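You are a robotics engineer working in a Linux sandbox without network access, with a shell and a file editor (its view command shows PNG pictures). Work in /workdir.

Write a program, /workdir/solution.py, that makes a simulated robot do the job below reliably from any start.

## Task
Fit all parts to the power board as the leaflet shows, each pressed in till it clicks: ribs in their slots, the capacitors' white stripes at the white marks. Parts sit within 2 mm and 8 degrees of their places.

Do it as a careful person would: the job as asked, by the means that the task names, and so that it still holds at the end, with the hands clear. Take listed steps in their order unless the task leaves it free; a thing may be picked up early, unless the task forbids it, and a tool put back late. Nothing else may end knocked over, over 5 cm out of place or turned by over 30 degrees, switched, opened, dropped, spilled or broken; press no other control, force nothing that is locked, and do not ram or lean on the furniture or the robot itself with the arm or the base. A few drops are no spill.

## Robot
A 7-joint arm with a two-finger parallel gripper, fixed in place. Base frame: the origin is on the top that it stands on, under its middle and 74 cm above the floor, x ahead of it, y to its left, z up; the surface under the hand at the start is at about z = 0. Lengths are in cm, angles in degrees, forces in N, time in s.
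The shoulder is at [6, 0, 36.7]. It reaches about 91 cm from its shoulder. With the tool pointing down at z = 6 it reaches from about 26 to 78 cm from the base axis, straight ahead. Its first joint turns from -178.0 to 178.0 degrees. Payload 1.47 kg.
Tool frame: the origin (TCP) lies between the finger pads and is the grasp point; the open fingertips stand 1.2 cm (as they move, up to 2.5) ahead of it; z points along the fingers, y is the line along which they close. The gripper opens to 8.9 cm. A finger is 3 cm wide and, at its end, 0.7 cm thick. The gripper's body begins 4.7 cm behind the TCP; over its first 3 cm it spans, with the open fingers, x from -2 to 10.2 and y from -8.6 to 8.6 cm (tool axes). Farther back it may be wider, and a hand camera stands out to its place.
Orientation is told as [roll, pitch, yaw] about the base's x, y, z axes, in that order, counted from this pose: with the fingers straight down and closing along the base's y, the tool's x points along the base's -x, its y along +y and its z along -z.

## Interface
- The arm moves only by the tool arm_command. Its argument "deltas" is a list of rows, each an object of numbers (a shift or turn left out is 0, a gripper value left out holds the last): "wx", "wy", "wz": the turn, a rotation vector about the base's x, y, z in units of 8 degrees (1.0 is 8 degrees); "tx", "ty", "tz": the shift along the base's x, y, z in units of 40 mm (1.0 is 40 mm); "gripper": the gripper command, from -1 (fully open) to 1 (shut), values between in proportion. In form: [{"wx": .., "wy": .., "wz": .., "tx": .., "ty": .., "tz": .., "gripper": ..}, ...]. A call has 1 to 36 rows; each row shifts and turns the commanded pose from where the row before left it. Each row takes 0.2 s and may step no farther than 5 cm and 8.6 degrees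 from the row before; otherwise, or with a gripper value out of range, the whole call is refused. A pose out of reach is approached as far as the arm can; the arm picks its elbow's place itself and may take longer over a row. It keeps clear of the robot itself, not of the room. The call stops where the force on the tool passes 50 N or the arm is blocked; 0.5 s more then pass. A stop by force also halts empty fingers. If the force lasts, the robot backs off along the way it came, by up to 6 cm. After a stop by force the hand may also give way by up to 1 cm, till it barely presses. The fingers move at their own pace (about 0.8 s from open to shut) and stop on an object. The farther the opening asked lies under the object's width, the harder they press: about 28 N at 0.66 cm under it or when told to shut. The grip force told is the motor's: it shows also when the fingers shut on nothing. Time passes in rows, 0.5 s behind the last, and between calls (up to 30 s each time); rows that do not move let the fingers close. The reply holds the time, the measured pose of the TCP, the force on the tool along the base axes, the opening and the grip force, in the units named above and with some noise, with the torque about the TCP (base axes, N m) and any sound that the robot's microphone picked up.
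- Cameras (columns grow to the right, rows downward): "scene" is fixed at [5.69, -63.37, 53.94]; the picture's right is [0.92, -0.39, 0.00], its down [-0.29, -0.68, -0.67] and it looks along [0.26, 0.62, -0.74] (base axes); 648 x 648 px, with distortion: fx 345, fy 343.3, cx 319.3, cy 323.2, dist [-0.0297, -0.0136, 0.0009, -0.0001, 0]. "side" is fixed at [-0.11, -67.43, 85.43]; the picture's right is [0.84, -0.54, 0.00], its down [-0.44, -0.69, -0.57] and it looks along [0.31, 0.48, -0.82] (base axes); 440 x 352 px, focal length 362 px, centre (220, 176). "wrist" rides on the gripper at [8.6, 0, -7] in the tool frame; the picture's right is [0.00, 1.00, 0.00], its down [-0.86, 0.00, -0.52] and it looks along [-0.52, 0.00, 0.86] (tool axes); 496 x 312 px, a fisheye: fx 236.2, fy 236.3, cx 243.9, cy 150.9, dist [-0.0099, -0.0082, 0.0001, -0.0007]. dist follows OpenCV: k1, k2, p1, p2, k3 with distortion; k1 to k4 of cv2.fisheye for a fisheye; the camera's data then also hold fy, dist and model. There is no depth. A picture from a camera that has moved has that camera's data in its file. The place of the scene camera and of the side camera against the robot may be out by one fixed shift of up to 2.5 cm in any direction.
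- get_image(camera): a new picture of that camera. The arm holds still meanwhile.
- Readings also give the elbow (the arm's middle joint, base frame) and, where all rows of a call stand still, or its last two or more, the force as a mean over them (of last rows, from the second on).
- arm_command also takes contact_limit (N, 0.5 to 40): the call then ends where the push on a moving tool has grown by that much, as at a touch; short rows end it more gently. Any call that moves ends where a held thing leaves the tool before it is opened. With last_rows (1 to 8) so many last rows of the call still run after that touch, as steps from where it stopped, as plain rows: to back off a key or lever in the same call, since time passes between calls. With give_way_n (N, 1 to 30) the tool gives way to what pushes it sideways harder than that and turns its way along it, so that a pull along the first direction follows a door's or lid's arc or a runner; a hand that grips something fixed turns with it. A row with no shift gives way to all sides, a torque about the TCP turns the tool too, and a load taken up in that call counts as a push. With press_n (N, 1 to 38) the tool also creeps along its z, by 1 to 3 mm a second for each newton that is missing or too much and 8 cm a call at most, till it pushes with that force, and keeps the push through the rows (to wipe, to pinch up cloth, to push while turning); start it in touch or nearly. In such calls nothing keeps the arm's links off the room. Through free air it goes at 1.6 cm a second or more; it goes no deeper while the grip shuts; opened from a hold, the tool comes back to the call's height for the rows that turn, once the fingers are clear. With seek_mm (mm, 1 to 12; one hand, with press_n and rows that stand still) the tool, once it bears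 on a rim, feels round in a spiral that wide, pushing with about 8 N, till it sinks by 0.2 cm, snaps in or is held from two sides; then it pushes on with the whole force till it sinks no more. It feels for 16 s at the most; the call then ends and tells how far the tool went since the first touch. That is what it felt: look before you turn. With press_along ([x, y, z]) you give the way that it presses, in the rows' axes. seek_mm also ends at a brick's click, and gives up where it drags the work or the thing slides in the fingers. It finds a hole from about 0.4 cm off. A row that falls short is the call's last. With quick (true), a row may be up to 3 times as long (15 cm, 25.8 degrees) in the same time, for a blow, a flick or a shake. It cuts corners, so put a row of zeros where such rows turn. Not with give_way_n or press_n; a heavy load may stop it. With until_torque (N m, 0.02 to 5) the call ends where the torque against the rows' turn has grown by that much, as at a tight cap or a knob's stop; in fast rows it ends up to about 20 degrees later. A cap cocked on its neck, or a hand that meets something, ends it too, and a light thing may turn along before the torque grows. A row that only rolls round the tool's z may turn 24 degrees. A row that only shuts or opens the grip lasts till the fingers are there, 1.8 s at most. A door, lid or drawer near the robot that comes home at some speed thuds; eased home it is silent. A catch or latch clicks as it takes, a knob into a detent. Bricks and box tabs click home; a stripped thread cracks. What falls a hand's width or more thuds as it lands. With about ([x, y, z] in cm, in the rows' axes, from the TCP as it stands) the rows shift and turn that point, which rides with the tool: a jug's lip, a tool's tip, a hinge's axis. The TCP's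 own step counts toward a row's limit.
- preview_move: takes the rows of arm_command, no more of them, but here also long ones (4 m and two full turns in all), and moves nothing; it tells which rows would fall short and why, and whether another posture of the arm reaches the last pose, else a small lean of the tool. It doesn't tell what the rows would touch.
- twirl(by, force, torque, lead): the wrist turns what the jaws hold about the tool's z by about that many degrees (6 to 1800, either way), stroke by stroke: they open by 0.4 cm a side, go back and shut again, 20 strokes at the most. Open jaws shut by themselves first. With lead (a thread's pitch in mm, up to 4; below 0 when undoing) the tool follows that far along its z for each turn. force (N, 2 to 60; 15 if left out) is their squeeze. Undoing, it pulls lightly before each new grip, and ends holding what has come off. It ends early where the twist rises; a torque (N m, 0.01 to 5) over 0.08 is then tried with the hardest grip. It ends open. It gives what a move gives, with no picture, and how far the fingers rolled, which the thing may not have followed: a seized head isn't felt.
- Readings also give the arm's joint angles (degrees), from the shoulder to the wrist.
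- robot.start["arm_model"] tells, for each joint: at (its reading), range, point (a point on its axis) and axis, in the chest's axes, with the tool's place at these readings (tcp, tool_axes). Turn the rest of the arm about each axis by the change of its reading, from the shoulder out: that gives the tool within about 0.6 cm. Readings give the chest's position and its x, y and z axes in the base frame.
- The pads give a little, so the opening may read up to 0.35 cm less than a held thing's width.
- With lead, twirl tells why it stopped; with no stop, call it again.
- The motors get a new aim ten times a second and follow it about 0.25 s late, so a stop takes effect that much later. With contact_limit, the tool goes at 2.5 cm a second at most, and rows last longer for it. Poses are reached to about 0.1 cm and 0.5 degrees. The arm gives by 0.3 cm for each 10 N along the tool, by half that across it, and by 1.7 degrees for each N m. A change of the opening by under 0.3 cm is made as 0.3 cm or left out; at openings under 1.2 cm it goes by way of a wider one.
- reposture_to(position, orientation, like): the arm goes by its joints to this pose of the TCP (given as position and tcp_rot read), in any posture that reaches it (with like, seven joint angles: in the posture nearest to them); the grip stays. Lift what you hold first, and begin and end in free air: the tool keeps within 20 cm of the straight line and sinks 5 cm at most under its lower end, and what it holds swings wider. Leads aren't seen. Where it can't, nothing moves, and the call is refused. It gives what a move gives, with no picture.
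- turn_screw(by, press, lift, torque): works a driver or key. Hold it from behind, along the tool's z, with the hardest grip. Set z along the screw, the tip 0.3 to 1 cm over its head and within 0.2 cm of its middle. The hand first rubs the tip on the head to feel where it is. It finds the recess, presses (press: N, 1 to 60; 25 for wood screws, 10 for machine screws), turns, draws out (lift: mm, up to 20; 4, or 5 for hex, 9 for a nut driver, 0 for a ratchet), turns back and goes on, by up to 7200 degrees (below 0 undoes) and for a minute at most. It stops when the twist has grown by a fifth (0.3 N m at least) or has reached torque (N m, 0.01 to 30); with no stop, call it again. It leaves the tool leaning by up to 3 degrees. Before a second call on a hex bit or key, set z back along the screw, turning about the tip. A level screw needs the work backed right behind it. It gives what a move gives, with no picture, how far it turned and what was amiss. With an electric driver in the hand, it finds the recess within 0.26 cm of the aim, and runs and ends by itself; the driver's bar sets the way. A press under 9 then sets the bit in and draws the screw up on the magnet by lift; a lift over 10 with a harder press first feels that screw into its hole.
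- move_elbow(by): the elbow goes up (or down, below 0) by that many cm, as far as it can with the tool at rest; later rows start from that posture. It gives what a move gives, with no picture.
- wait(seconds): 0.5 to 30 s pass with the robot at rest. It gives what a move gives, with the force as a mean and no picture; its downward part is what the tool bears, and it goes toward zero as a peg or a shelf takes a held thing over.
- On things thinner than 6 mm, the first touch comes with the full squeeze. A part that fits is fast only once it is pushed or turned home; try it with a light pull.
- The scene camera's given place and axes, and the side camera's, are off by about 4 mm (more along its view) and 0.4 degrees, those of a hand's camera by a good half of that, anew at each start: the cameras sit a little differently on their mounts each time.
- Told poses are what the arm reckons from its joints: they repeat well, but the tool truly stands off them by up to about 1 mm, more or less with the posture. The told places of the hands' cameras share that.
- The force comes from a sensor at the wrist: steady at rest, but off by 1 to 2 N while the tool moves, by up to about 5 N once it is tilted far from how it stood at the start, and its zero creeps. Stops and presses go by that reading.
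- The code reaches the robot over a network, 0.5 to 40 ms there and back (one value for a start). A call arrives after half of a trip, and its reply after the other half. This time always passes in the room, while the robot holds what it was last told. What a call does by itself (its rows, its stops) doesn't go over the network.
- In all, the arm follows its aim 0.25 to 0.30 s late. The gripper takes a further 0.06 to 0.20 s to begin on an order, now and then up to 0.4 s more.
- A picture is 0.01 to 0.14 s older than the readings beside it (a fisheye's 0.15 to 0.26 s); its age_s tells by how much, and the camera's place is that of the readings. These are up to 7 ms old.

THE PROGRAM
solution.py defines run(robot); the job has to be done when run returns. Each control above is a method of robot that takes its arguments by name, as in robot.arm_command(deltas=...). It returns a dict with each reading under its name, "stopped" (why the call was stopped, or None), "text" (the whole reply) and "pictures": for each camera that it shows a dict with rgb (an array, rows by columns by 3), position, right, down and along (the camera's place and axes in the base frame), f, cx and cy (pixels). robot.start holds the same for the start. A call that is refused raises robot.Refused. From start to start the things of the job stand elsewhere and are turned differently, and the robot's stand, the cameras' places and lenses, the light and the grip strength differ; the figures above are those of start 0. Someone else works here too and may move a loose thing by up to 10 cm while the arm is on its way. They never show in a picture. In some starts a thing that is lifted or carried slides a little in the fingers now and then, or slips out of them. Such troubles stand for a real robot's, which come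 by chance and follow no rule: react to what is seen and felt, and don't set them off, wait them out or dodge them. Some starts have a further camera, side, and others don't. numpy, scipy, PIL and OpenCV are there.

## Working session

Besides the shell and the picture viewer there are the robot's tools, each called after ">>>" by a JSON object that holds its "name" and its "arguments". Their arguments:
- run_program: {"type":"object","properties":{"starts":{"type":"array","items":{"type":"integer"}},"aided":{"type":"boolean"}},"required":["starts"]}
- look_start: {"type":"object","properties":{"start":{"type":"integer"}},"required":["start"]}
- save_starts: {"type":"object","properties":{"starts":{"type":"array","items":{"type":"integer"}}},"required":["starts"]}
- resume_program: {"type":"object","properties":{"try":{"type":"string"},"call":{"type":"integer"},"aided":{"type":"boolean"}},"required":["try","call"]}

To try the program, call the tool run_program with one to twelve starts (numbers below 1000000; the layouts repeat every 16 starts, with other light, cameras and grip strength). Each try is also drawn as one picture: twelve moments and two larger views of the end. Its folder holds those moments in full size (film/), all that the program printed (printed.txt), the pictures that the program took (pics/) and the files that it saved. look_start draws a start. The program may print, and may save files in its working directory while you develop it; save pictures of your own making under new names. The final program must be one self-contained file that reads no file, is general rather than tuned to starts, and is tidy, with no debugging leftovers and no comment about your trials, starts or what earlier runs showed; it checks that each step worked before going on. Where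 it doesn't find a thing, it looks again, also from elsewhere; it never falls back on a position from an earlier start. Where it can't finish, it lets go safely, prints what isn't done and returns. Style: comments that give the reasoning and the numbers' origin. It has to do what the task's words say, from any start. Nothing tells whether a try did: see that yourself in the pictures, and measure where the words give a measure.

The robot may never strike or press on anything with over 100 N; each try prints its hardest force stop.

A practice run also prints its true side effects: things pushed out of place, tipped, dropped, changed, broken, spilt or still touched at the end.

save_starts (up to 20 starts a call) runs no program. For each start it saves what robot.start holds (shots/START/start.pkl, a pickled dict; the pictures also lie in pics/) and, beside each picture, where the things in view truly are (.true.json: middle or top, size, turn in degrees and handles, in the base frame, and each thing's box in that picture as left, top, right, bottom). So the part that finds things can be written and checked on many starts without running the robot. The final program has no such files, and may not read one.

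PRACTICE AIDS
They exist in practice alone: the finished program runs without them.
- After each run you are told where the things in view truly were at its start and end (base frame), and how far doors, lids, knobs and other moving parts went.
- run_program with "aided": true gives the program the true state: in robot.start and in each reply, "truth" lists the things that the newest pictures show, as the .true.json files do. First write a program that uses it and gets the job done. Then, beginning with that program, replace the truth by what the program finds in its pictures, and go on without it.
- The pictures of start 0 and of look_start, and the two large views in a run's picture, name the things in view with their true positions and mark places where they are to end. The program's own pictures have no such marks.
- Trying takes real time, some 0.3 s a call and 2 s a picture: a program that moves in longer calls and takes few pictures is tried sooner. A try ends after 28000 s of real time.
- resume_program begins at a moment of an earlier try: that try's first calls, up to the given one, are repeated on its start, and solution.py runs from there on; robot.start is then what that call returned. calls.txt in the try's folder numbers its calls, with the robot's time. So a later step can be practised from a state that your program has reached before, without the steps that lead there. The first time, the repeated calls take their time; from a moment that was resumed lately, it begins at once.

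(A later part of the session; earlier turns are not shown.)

View /workdir/v/scenes0.png

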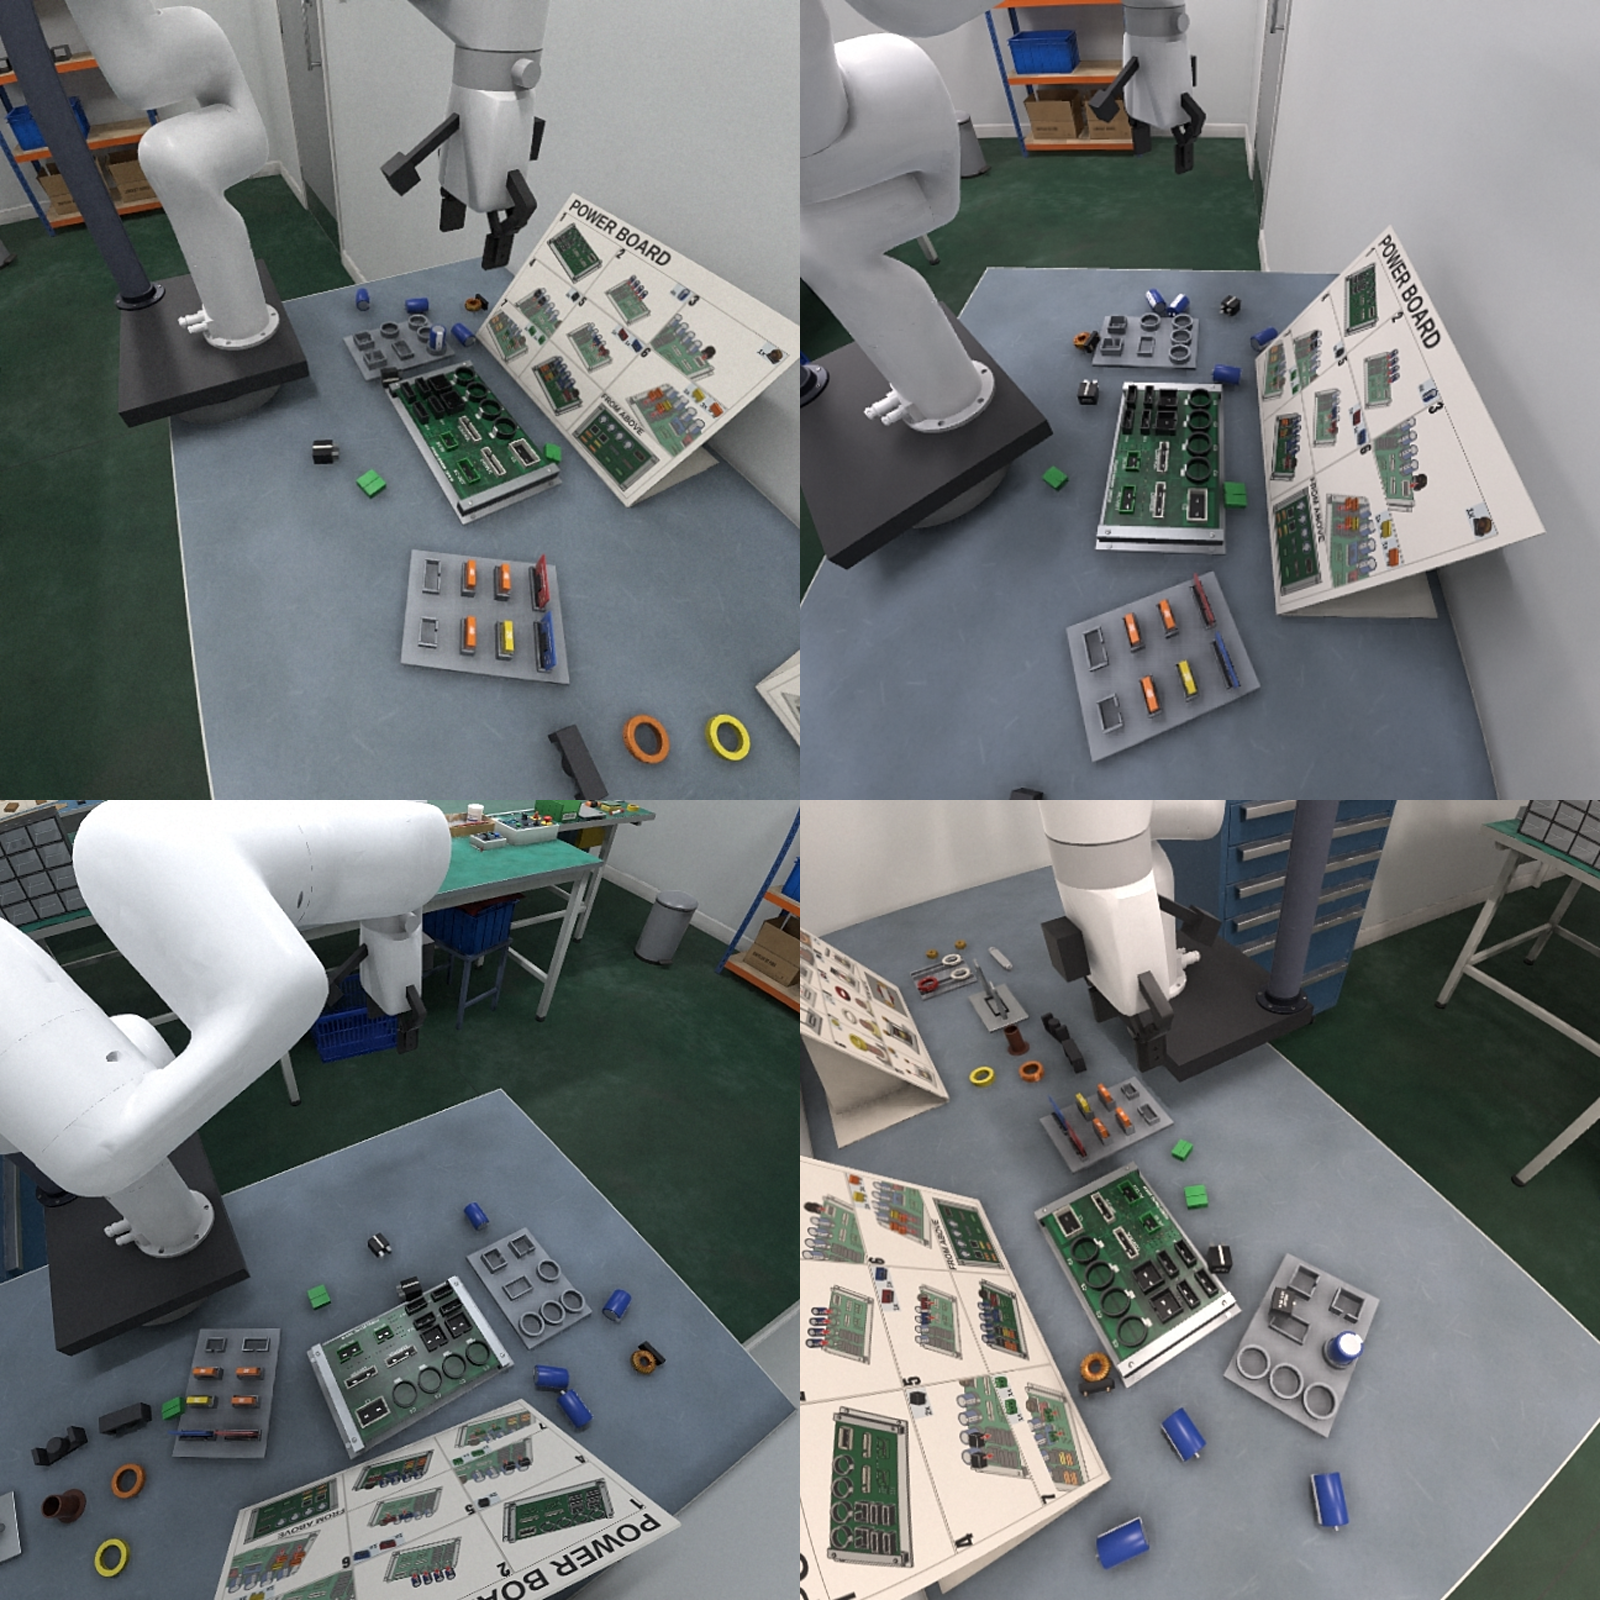

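View /workdir/v/scenes1.png

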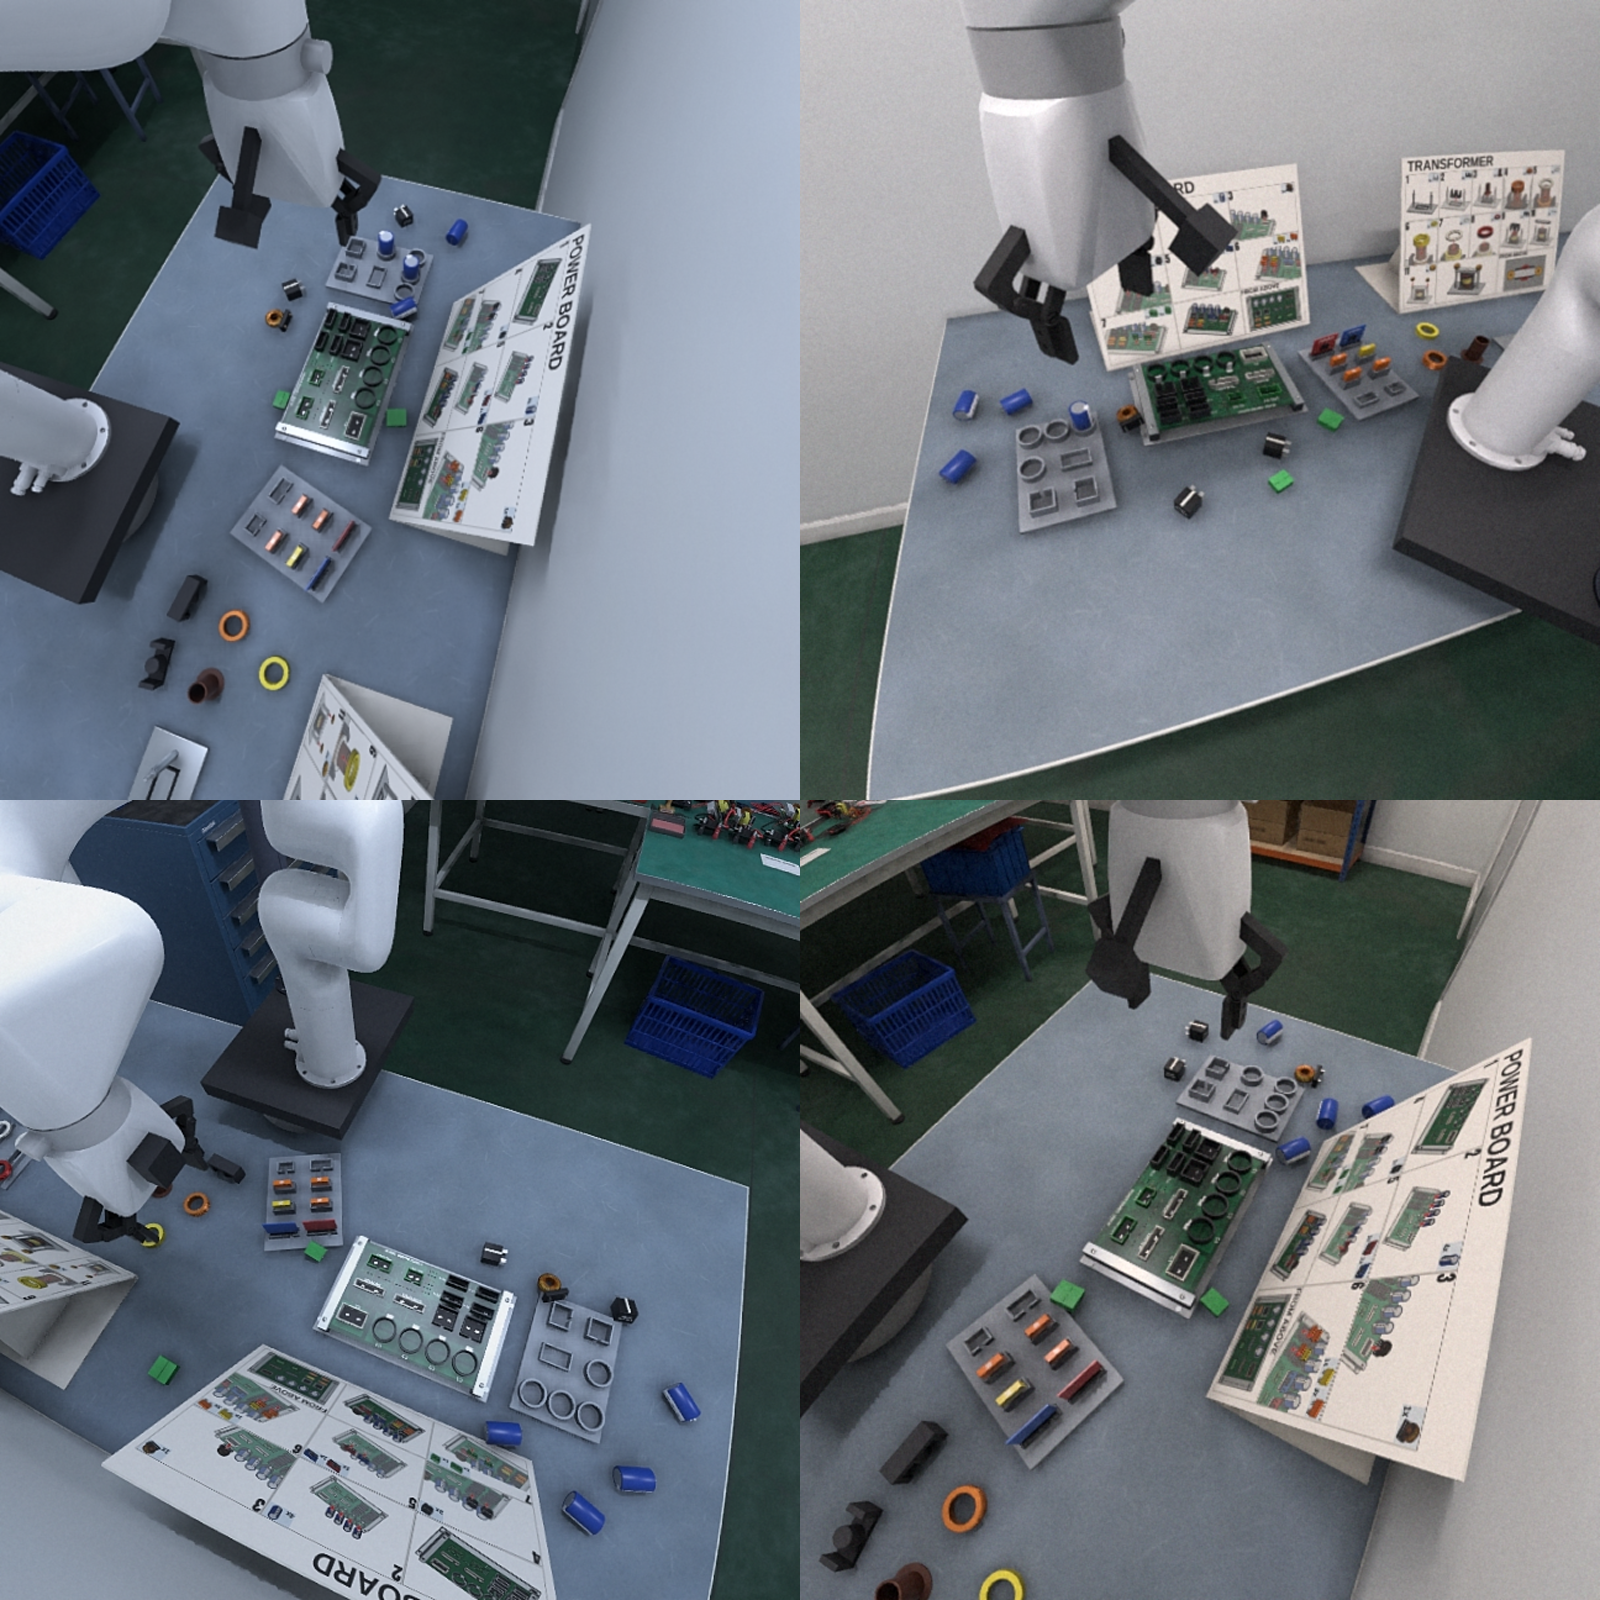

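View /workdir/v/scenes2.png

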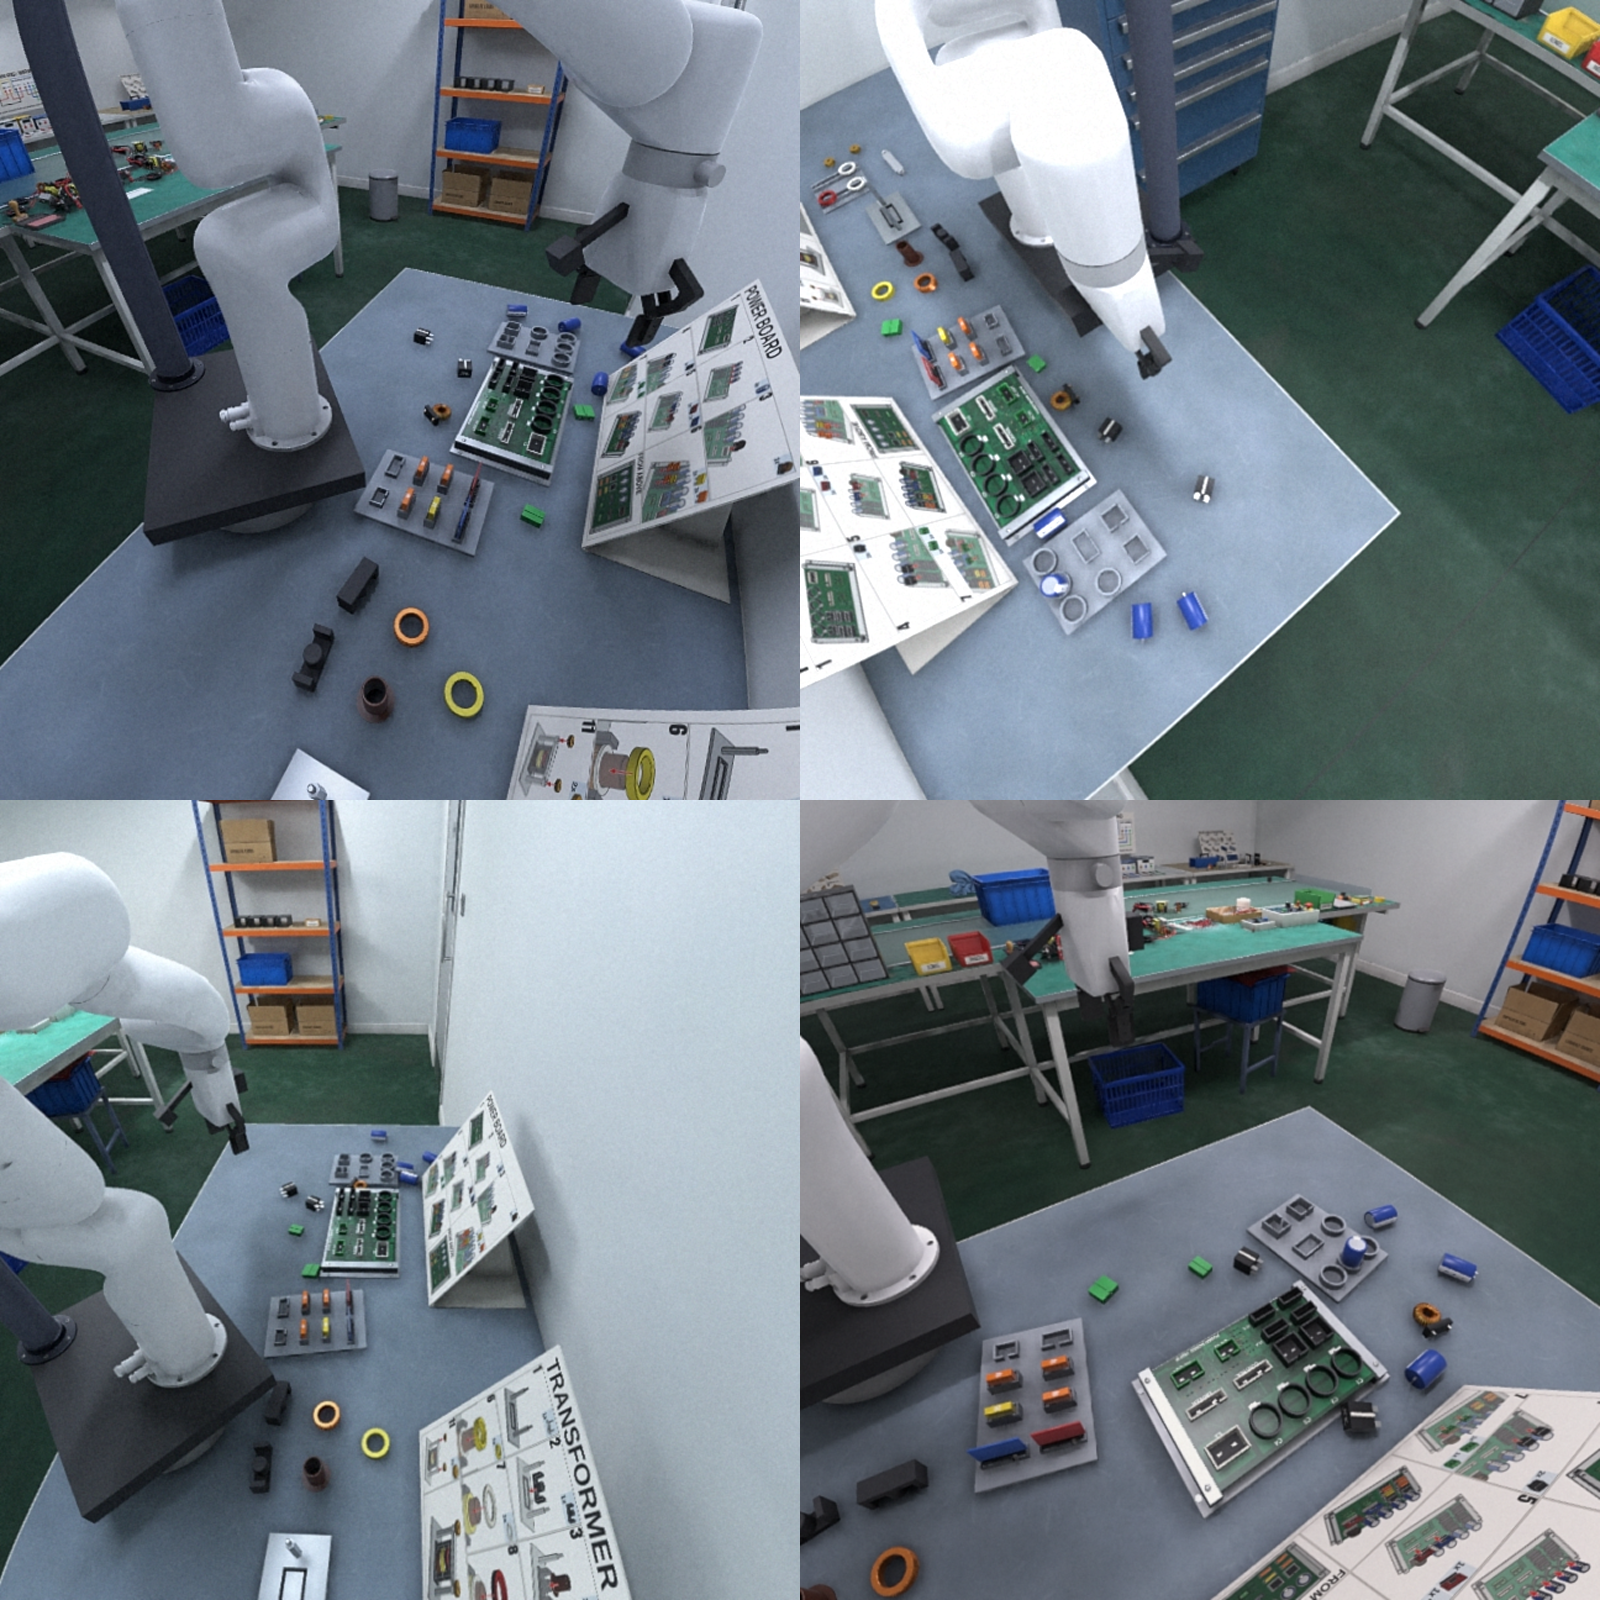

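View /workdir/v/scenes3.png

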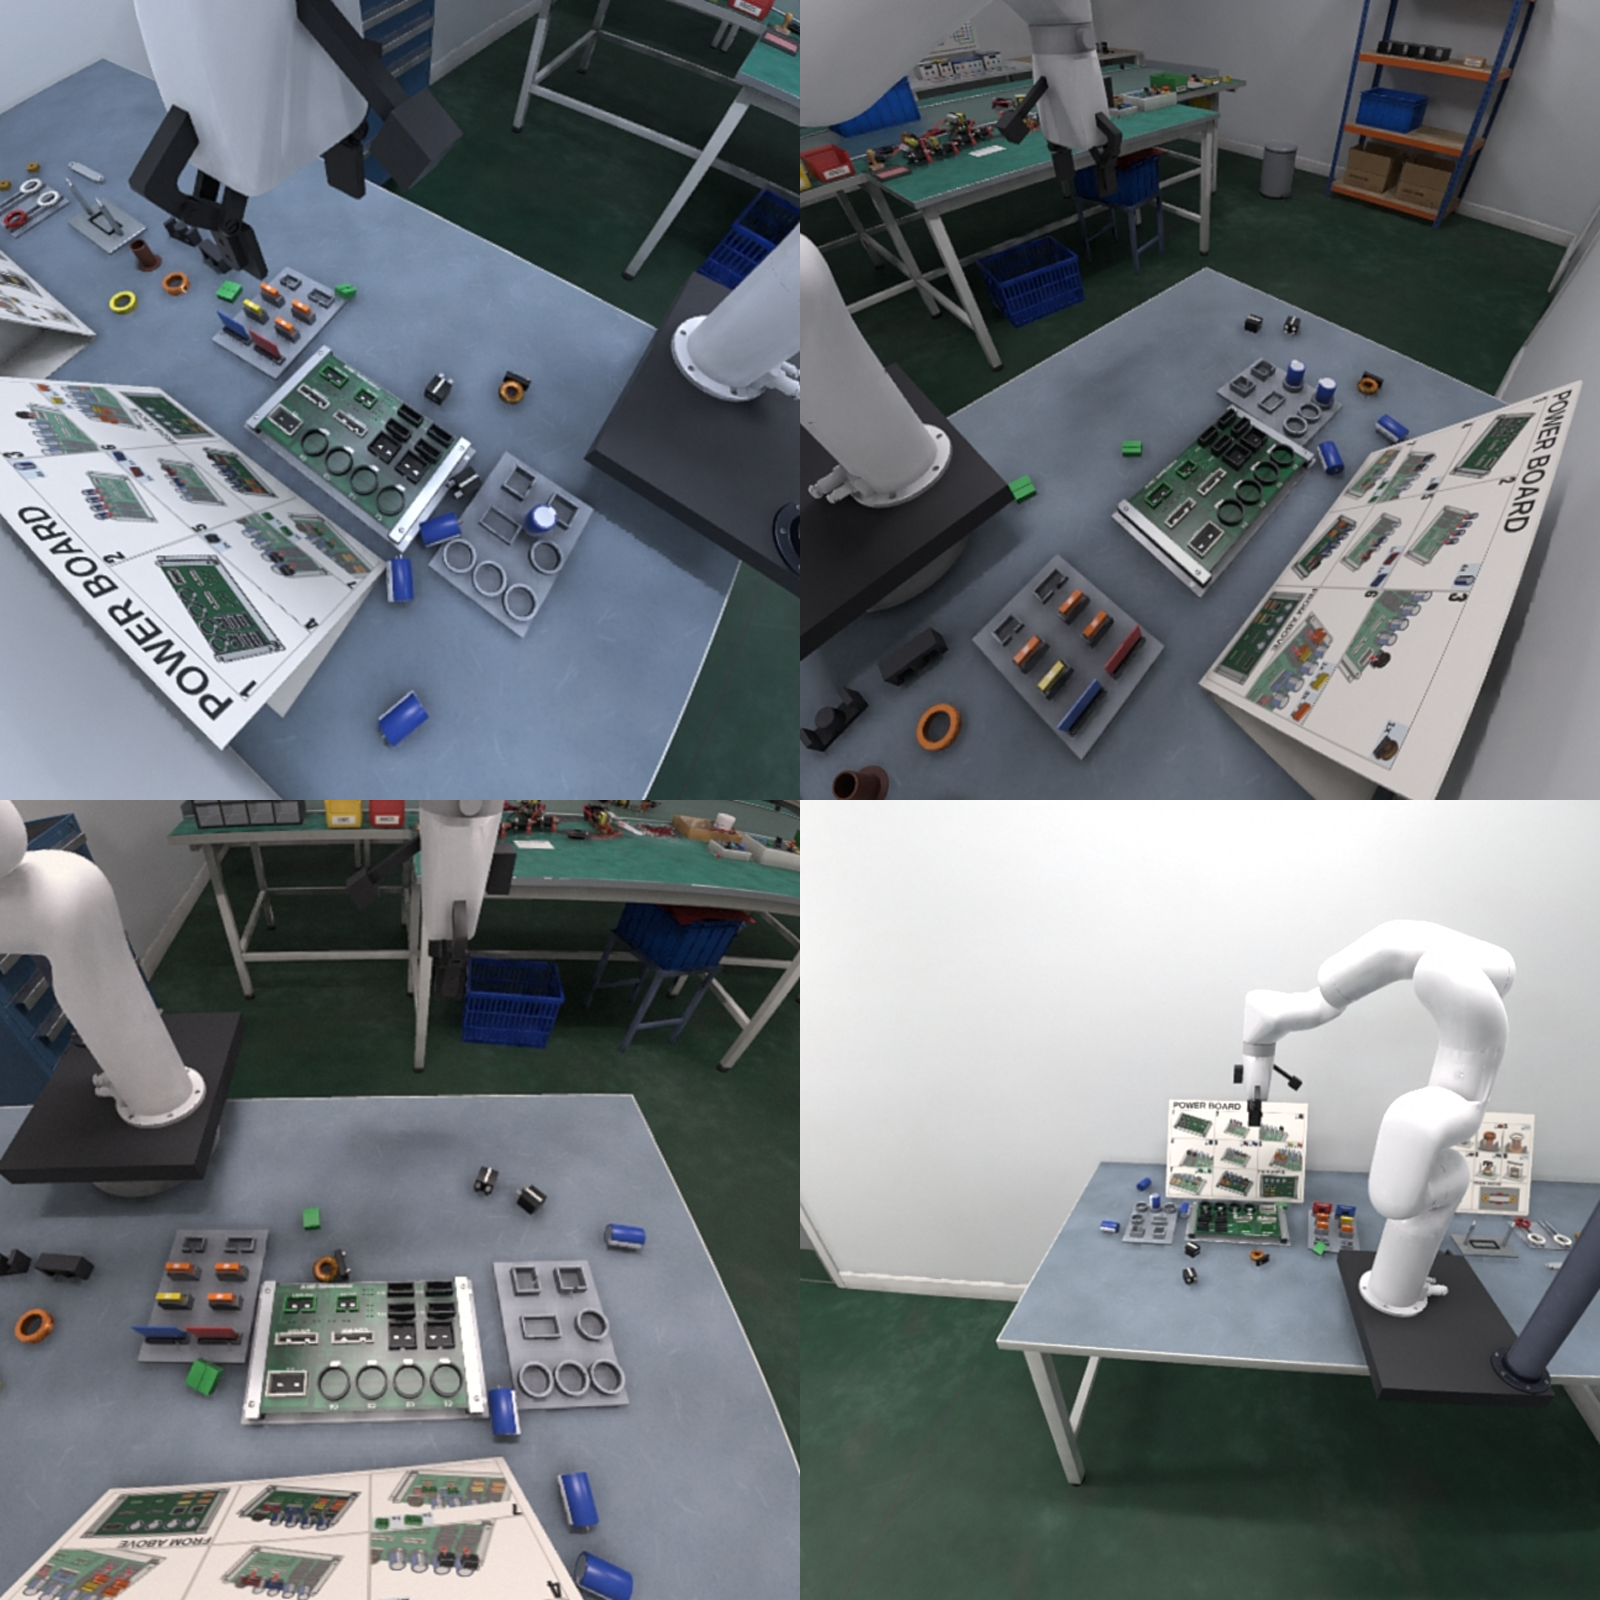

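```bash
cd /workdir; mkdir -p dev; cat > dev/xlib.py <<'EOF'
import numpy as np, time, pickle
from scipy.spatial.transform import Rotation as Rot
R0=np.diag([-1.,1.,-1.])
def rpy(r,p,y): return Rot.from_euler('xyz',[r,p,y],degrees=True).as_matrix()@R0
def Rz(a): return Rot.from_euler('z',a,degrees=True).as_matrix()
def Ry(a): return Rot.from_euler('y',a,degrees=True).as_matrix()
def Rx(a): return Rot.from_euler('x',a,degrees=True).as_matrix()
CAM=np.array([8.6,0,-7.]); ALONG=np.array([-.5156,0,.8568])
class Arm:
    def __init__(s,robot):
        s.r=robot; s.up(robot.start); s.g=-1
    def up(s,o):
        s.o=o; s.p=np.array(o['position'],float); s.R=rpy(*o['tcp_rot']); return o
    def go(s,p,R=None,g=None,step=4.5,rstep=8,still=0,**kw):
        R=s.R if R is None else R
        if g is not None: s.g=g
        d=np.array(p,float)-s.p; w=Rot.from_matrix(R@s.R.T).as_rotvec(degrees=True)
        n=max(1,int(np.ceil(max(np.linalg.norm(d)/step,np.linalg.norm(w)/rstep))))
        row=dict(tx=d[0]/n/4,ty=d[1]/n/4,tz=d[2]/n/4,wx=w[0]/n/8,wy=w[1]/n/8,wz=w[2]/n/8,gripper=s.g)
        rows=[row]*n+[dict(gripper=s.g)]*still
        while rows:
            t=time.time()
            o=s.up(s.r.arm_command(deltas=rows[:36],**kw)); rows=rows[36:]
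            print('go',np.round(p,2),'->',o['position'],o['tcp_rot'],o['joint angles'],o['contact_force'],o['gripper_width'],o['stopped'],'t',o['time_s'],'real %.1f'%(time.time()-t),list(o.get('pictures',{})))
            if o['stopped']: print(o['text']); break
        return o
    def look(s,target,dist,yaw,pitch=0,**kw):
        R=Rz(yaw)@Ry(pitch)@R0
        p=np.array(target,float)-dist*(R@ALONG)-R@CAM
        s.go(p,R,still=2,**kw)
        return s.pic()
    def pic(s,cam='wrist'):
        t=time.time(); o=s.r.get_image(camera=cam); print('pic',cam,'real %.1f'%(time.time()-t)); return o
EOF
cat dev/xlib.py > solution.py; cat >> solution.py <<'EOF'
def run(robot):
    print([m for m in dir(robot) if not m.startswith('_')])
    a=Arm(robot)
    o=a.pic(); print({k:v for k,v in o.items() if k!='pictures'})
    # leaflet
    for (x,z) in ((59.0,20.5),(55.0,13),(51.5,6)):
        for y in (-15,-29,-43):
            a.look([x,y,z],17,0,-30 if z>10 else -15)
    print(a.o['text'])
    a.go([30,-26,22],R0)
    for yaw in (0,-90):
        a.look([36,-26,2],24,yaw,25 if yaw else 15)
    for y in (-33,-26,-19):
        for x in (32,38):
            a.look([x,y,2],16,-90,15)
    print(robot.preview_move(deltas=[dict(tx=10,ty=0,tz=-1)]))
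    print(robot.preview_move(deltas=[dict(tx=1,ty=0,tz=-1)]))
    print(robot.wait(seconds=0.5)['text'])
    a.go(a.p+[0,0,10])
    for g in (-.5,0,.5,1):
        a.go(a.p,g=g,still=4); a.pic()
    a.pic('scene')
EOF
```

```text
(no output)
```

>>> {"name": "run_program", "arguments": {"starts": [0], "aided": true}}

```text
start 0: the program ran to its end; ended at 44 s after 49 calls; force stops 0; side effects: none; picture: runs/002_start0/film.png
truly, at the start (base frame, cm): capacitor middle [31.8, 11.7, 1.5], turned 72.0 degrees; capacitor middle [45.6, -7.7, 1.5], turned 94.0 degrees; capacitor middle [39.0, -9.4, 3.4], turned -15.0 degrees; capacitor middle [41.2, 4.7, 1.5], turned 167.0 degrees; ring choke middle [53.8, 0.9, 0.9], turned -88.0 degrees; relay middle [12.3, -24.4, 1.3], turned -110.0 degrees; relay middle [27.8, -13.9, 1.8], turned -102.0 degrees; control card middle [26.6, -59.8, 3.2], turned -120.0 degrees; driver card middle [29.8, -54.3, 3.2], turned -120.0 degrees; orange fuse middle [26.0, -52.1, 2.6], turned -120.0 degrees; orange fuse middle [19.3, -55.6, 2.6], turned -120.0 degrees; yellow fuse middle [22.8, -57.6, 2.6], turned -120.0 degrees; orange fuse middle [22.5, -50.0, 2.6], turned -120.0 degrees; short terminal block middle [44.0, -38.4, 1.1], turned 140.0 degrees; long terminal block middle [16.7, -32.1, 0.8], turned 107.0 degrees; power board leaflet middle [58.2, -29.0, 13.3], turned -90.0 degrees
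truly, at the end (base frame, cm): capacitor middle [31.8, 11.7, 1.5], turned 72.0 degrees; capacitor middle [45.6, -7.7, 1.5], turned 94.0 degrees; capacitor middle [39.0, -9.4, 3.4], turned -15.0 degrees; capacitor middle [41.2, 4.7, 1.5], turned 167.0 degrees; ring choke middle [53.8, 0.9, 0.9], turned -88.0 degrees; relay middle [12.3, -24.4, 1.3], turned -110.0 degrees; relay middle [27.8, -13.9, 1.8], turned -102.0 degrees; control card middle [26.6, -59.8, 3.2], turned -120.0 degrees; driver card middle [29.8, -54.3, 3.2], turned -120.0 degrees; orange fuse middle [26.0, -52.1, 2.6], turned -120.0 degrees; orange fuse middle [19.3, -55.6, 2.6], turned -120.0 degrees; yellow fuse middle [22.8, -57.6, 2.6], turned -120.0 degrees; orange fuse middle [22.5, -50.0, 2.6], turned -120.0 degrees; short terminal block middle [44.0, -38.4, 1.1], turned 140.0 degrees; long terminal block middle [16.7, -32.1, 0.8], turned 107.0 degrees; kitting block middle [32.8, -5.2, 1.3], turned -90.0 degrees
26.6, -59.8, 3.2], 'size': [5.2, 0.9, 4.6], 'yaw': -120.0, 'tilt': 0, 'foot_top_z': [0.9, 5.5]}, {'name': 'driver card', 'centre': [29.8, -54.3, 3.2], 'size': [5.2, 0.9, 4.6], 'yaw': -120.0, 'tilt': 0, 'foot_top_z': [0.9, 5.5]}, {'name': 'orange fuse', 'centre': [26.0, -52.1, 2.6], 'size': [2.9, 0.8, 3.4], 'yaw': -120.0, 'tilt': 2, 'foot_top_z': [0.9, 4.3]}, {'name': 'orange fuse', 'centre': [19.3, -55.6, 2.6], 'size': [2.9, 0.8, 3.4], 'yaw': -120.0, 'tilt': 2, 'foot_top_z': [0.9, 4.3]}, {'name': 'yellow fuse', 'centre': [22.8, -57.6, 2.6], 'size': [2.9, 0.8, 3.4], 'yaw': -120.0, 'tilt': 2, 'foot_top_z': [0.9, 4.3]}, {'name': 'orange fuse', 'centre': [22.5, -50.0, 2.6], 'size': [2.9, 0.8, 3.4], 'yaw': -120.0, 'tilt': 2, 'foot_top_z': [0.9, 4.3]}, {'name': 'short terminal block', 'centre':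 [44.0, -38.4, 1.1], 'size': [2.2, 1.5, 3.0], 'yaw': 140.0, 'tilt': 97, 'foot_top_z': [0.0, 2.2]}, {'name': 'long terminal block', 'centre': [16.7, -32.1, 0.8], 'size': [3.3, 1.5, 3.0], 'yaw': 107.0, 'tilt': 90, 'foot_top_z': [0.0, 1.5]}, {'name': 'kitting block', 'centre': [32.8, -5.2, 1.3], 'size': [13.2, 18.4, 2.6], 'yaw': -90.0, 'tilt': 0, 'foot_top_z': [0.0, 2.6]}], 'pictures': {}}
time_s: 34.1
position: [36.45, -21.15, 8.4]
tcp_rot: [-0.1, 15.2, -90.1]
contact_force: [0.0, 0.0, 0.5]
mean force: [-0.13, -0.06, 0.57]
ft_torque: [-0.03, 0.0, 0.02]
gripper_width: 8.88
grip_force: 0.1
joint angles: [38.7, 85.9, -84.7, 133.4, 89.4, 98.5, 175.5]
elbow: [32.1, 14.19, 38.3]
chest position: [0.0, -0.0, 36.69]
chest axes: [[1.0, 0.0, 0.0], [0.0, 1.0, 0.0], [0.0, 0.0, 1.0]]
go [ 36.49 -21.13  18.37] -> [36.39, -21.07, 18.47] [-0.1, 15.1, -90.1] [38.7, 86.5, -101.0, 132.2, 78.7, 110.8, 175.4] [-0.1, -0.2, 0.3] 8.88 None t 35.2 real 0.5 []
go [ 36.39 -21.07  18.47] -> [36.4, -21.07, 18.45] [-0.1, 15.2, -90.1] [38.6, 86.5, -101.0, 132.1, 78.7, 110.8, 175.4] [0.1, -0.1, 0.2] 6.68 None t 37.2 real 0.8 []
pic wrist real 0.8
go [ 36.4  -21.07  18.45] -> [36.4, -21.07, 18.44] [-0.1, 15.2, -90.1] [38.6, 86.5, -100.9, 132.1, 78.7, 110.8, 175.4] [0.1, -0.1, 0.2] 4.41 None t 39.1 real 0.8 []
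pic wrist real 0.5
go [ 36.4  -21.07  18.44] -> [36.4, -21.07, 18.44] [-0.1, 15.2, -90.1] [38.6, 86.5, -100.9, 132.1, 78.7, 110.8, 175.4] [0.1, -0.2, 0.2] 2.21 None t 41.3 real 0.9 []
pic wrist real 0.5
go [ 36.4  -21.07  18.44] -> [36.4, -21.07, 18.43] [-0.1, 15.2, -90.1] [38.6, 86.5, -100.9, 132.1, 78.7, 110.8, 175.4] [-0.2, -0.1, 0.0] 0.0 None t 43.7 real 1.0 []
pic wrist real 0.7
pic scene real 0.8
```

```bash
cd /workdir; ls runs runs/002_start0 runs/002_start0/pics runs/002_start0/film| head -100; cut -c1-260 runs/002_start0/printed.txt | head -70; cat runs/002_start0/calls.txt | head
```

```text
runs:
002_start0

runs/002_start0:
calls.txt
film
film.png
pics
printed.txt
solution.py

runs/002_start0/film:
00_0s.png
01_6s.png
02_12s.png
03_12s.png
04_18s.png
05_25s.png
06_30s.png
07_37s.png
08_44s.png
09_44s.png
10_44s.png
11_44s.png

runs/002_start0/pics:
000_scene.json
000_scene.png
000_side.json
000_side.png
000_wrist.json
000_wrist.png
001_wrist.json
001_wrist.png
003_wrist.json
003_wrist.png
005_wrist.json
005_wrist.png
008_wrist.json
008_wrist.png
010_wrist.json
010_wrist.png
012_wrist.json
012_wrist.png
015_wrist.json
015_wrist.png
017_wrist.json
017_wrist.png
019_wrist.json
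019_wrist.png
022_wrist.json
022_wrist.png
025_wrist.json
025_wrist.png
028_wrist.json
028_wrist.png
030_wrist.json
030_wrist.png
032_wrist.json
032_wrist.png
034_wrist.json
034_wrist.png
037_wrist.json
037_wrist.png
039_wrist.json
039_wrist.png
041_wrist.json
041_wrist.png
048_wrist.json
048_wrist.png
050_wrist.json
050_wrist.png
052_wrist.json
052_wrist.png
055_wrist.json
055_wrist.png
056_scene.json
056_scene.png
['Refused', 'start']
pic wrist real 0.6
{'stopped': None, 'text': 'taken', 'taken': '', 'truth': [{'name': 'capacitor', 'centre': [31.8, 11.7, 1.5], 'size': [3.0, 3.0, 5.0], 'yaw': 72.0, 'tilt': 90, 'foot_top_z': [0.0, 3.0]}, {'name': 'capacitor', 'centre': [45.6, -7.7, 1.5], 'size': [3.0, 3.0, 5.0]
go [ 55.07 -15.    26.97] -> [55.05, -15.03, 26.97] [0.1, -30.1, 0.0] [-33.7, -0.6, 17.2, 138.7, 33.6, 15.4, 133.0] [-0.1, 0.1, 0.7] 8.88 None t 2.2 real 0.9 []
pic wrist real 0.5
go [ 55.07 -29.    26.97] -> [55.14, -28.97, 26.99] [0.1, -30.1, 0.0] [-41.5, 10.3, 8.7, 123.4, 36.0, 25.1, 116.7] [0.5, 0.3, 0.6] 8.88 None t 4.0 real 0.7 []
pic wrist real 0.4
go [ 55.07 -43.    26.97] -> [55.02, -43.07, 26.93] [0.1, -30.0, 0.0] [-51.4, 25.9, 6.2, 100.2, 32.0, 36.9, 110.7] [-0.1, 0.2, 0.5] 8.88 None t 5.8 real 0.8 []
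pic wrist real 0.7
go [ 51.07 -15.    19.47] -> [51.08, -14.99, 19.43] [-0.3, -29.9, 0.1] [-36.1, 5.9, 23.1, 143.4, 66.1, 4.7, 101.3] [0.1, -0.2, 0.3] 8.88 None t 8.1 real 1.1 []
pic wrist real 0.6
go [ 51.07 -29.    19.47] -> [51.11, -28.99, 19.46] [0.2, -30.0, -0.2] [-48.4, 14.8, 15.3, 130.3, 51.8, 16.2, 97.9] [0.0, -0.3, 0.6] 8.88 None t 9.9 real 0.8 []
pic wrist real 0.6
go [ 51.07 -43.    19.47] -> [51.11, -42.96, 19.5] [0.2, -30.0, -0.2] [-53.1, 28.6, 6.1, 108.2, 41.9, 29.3, 97.4] [-0.2, 0.4, 0.4] 8.88 None t 11.7 real 0.8 []
pic wrist real 0.8
go [ 49.38 -15.    13.27] -> [49.34, -15.03, 13.26] [-0.2, -15.1, 0.3] [-18.4, 13.9, 0.9, 142.5, 24.6, 10.0, 138.4] [-0.1, -0.1, 0.5] 8.88 None t 14.1 real 1.1 []
pic wrist real 0.6
go [ 49.38 -29.    13.27] -> [49.38, -29.03, 13.28] [0.0, -14.8, 0.0] [-32.2, 22.6, -2.0, 126.9, 27.0, 20.1, 121.4] [-0.3, -0.1, 0.4] 8.88 None t 15.8 real 0.7 []
pic wrist real 0.5
go [ 49.38 -43.    13.27] -> [49.38, -42.96, 13.24] [-0.1, -14.8, 0.0] [-43.6, 36.0, -3.6, 103.6, 24.4, 32.4, 113.9] [0.0, -0.4, 0.5] 8.88 None t 17.6 real 0.8 []
pic wrist real 0.7
time_s: 17.6
position: [49.38, -42.96, 13.24]
tcp_rot: [-0.1, -14.8, 0.0]
contact_force: [0.0, -0.4, 0.5]
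mean force: [-0.04, -0.4, 0.47]
ft_torque: [0.06, 0.01, 0.03]
gripper_width: 8.88
grip_force: 0.2
joint angles: [-43.6, 36.0, -3.6, 103.6, 24.4, 32.4, 113.9]
elbow: [21.29, -15.01, 57.31]
joints allow a turn about the tool's z of: [80.0, -340.0]
chest position: [0.0, -0.0, 36.69]
chest axes: [[1.0, 0.0, 0.0], [0.0, 1.0, 0.0], [0.0, 0.0, 1.0]]
go [ 30 -26  22] -> [30.01, -26.06, 22.04] [0.0, -0.4, 0.1] [-34.5, -13.0, -13.2, 149.6, -3.9, 42.9, 135.4] [0.4, -0.3, 0.4] 8.88 None t 19.8 real 1.0 []
go [ 35.86 -26.    16.08] -> [35.88, -25.94, 16.03] [0.1, 14.9, -0.2] [-29.8, 10.8, -7.2, 132.8, -9.9, 48.9, 150.5] [-0.2, -0.1, 0.8] 8.88 None t 21.1 real 0.6 []
pic wrist real 0.6
go [ 36.   -28.31  15.89] -> [36.01, -28.3, 15.93] [0.0, 25.1, -90.1] [15.2, 60.9, -81.0, 116.7, 64.5, 95.1, 175.3] [-0.4, -0.1, 0.2] 8.88 None t 24.5 real 1.6 []
pic wrist real 0.8
go [ 32.   -35.07   8.39] -> [31.98, -35.11, 8.43] [-0.3, 15.1, -90.1] [7.7, 69.2, -74.5, 117.2, 73.4, 82.0, 167.1] [0.0, 0.3, 0.5] 8.88 None t 26.1 real 0.7 []
pic wrist real 0.5
go [ 38.   -35.07   8.39] -> [38.01, -35.1, 8.35] [0.2, 14.9, -89.6] [7.9, 70.0, -72.8, 109.5, 74.3, 82.8, 174.2] [-0.5, -0.2, 0.5] 8.88 None t 27.5 real 0.6 []
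pic wrist real 0.5
go [ 32.   -28.07   8.39] -> [32.04, -28.05, 8.42] [-0.1, 15.1, -90.3] [21.4, 65.9, -76.2, 129.8, 75.5, 79.4, 168.4] [0.0, -0.3, 0.2] 8.88 None t 29.1 real 0.7 []
pic wrist real 0.5
go [ 38.   -28.07   8.39] -> [37.96, -28.04, 8.3] [-0.2, 15.1, -90.2] [21.6, 69.0, -75.4, 121.5, 77.2, 82.2, 175.7] [0.0, 0.0, 0.5] 8.88 None t 30.4 real 0.6 []
pic wrist real 0.7
go [ 32.   -21.07   8.39] -> [31.98, -21.09, 8.38] [0.4, 14.9, -89.6] [36.6, 65.3, -78.9, 140.6, 79.4, 79.0, 170.7] [-0.3, -0.2, 0.5] 8.88 None t 32.0 real 0.7 []
pic wrist real 0.5
go [ 38.   -21.07   8.39] -> [36.49, -21.13, 8.37] [-0.3, 15.1, -90.0] [38.8, 86.0, -84.6, 133.3, 89.4, 98.4, 175.6] [-0.1, 0.0, 0.8] 8.88 None t 33.0 real 0.5 []
pic wrist real 0.4
{'stopped': None, 'text': 'would fall short: row 1 (row 1: joint 7 at its end (1 is at the shoulder); short by 39.2 cm and 1.0 degrees; no clear posture reaches the last pose from here; it does with the tool turned by [0.0, -29.0, -8.0] degrees about the base 
{'stopped': None, 'text': 'would fall short: row 1 (row 1: joint 7 at its end (1 is at the shoulder); short by 5.3 cm and 1.0 degrees; another posture of the arm reaches the last pose)', 'would fall short': 'row 1 (row 1: joint 7 at its end (1 is at the should
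time_s: 34.1
position: [36.45, -21.15, 8.4]
tcp_rot: [-0.1, 15.2, -90.1]
contact_force: [0.0, 0.0, 0.5]
mean force: [-0.13, -0.06, 0.57]
ft_torque: [-0.03, 0.0, 0.02]
gripper_width: 8.88
grip_force: 0.1
joint angles: [38.7, 85.9, -84.7, 133.4, 89.4, 98.5, 175.5]
elbow: [32.1, 14.19, 38.3]
chest position: [0.0, -0.0, 36.69]
chest axes: [[1.0, 0.0, 0.0], [0.0, 1.0, 0.0], [0.0, 0.0, 1.0]]
go [ 36.49 -21.13  18.37] -> [36.39, -21.07, 18.47] [-0.1, 15.1, -90.1] [38.7, 86.5, -101.0, 132.2, 78.7, 110.8, 175.4] [-0.1, -0.2, 0.3] 8.88 None t 35.2 real 0.5 []
go [ 36.39 -21.07  18.47] -> [36.4, -21.07, 18.45] [-0.1, 15.2, -90.1] [38.6, 86.5, -101.0, 132.1, 78.7, 110.8, 175.4] [0.1, -0.1, 0.2] 6.68 None t 37.2 real 0.8 []
pic wrist real 0.8
go [ 36.4  -21.07  18.45] -> [36.4, -21.07, 18.44] [-0.1, 15.2, -90.1] [38.6, 86.5, -100.9, 132.1, 78.7, 110.8, 175.4] [0.1, -0.1, 0.2] 4.41 None t 39.1 real 0.8 []
pic wrist real 0.5
1 0.0 s get_image
2 2.2 s arm_command
3 2.2 s get_image
4 4.0 s arm_command
5 4.0 s get_image
6 5.8 s arm_command
7 5.8 s get_image
8 8.1 s arm_command
9 8.2 s get_image
10 9.9 s arm_command
```

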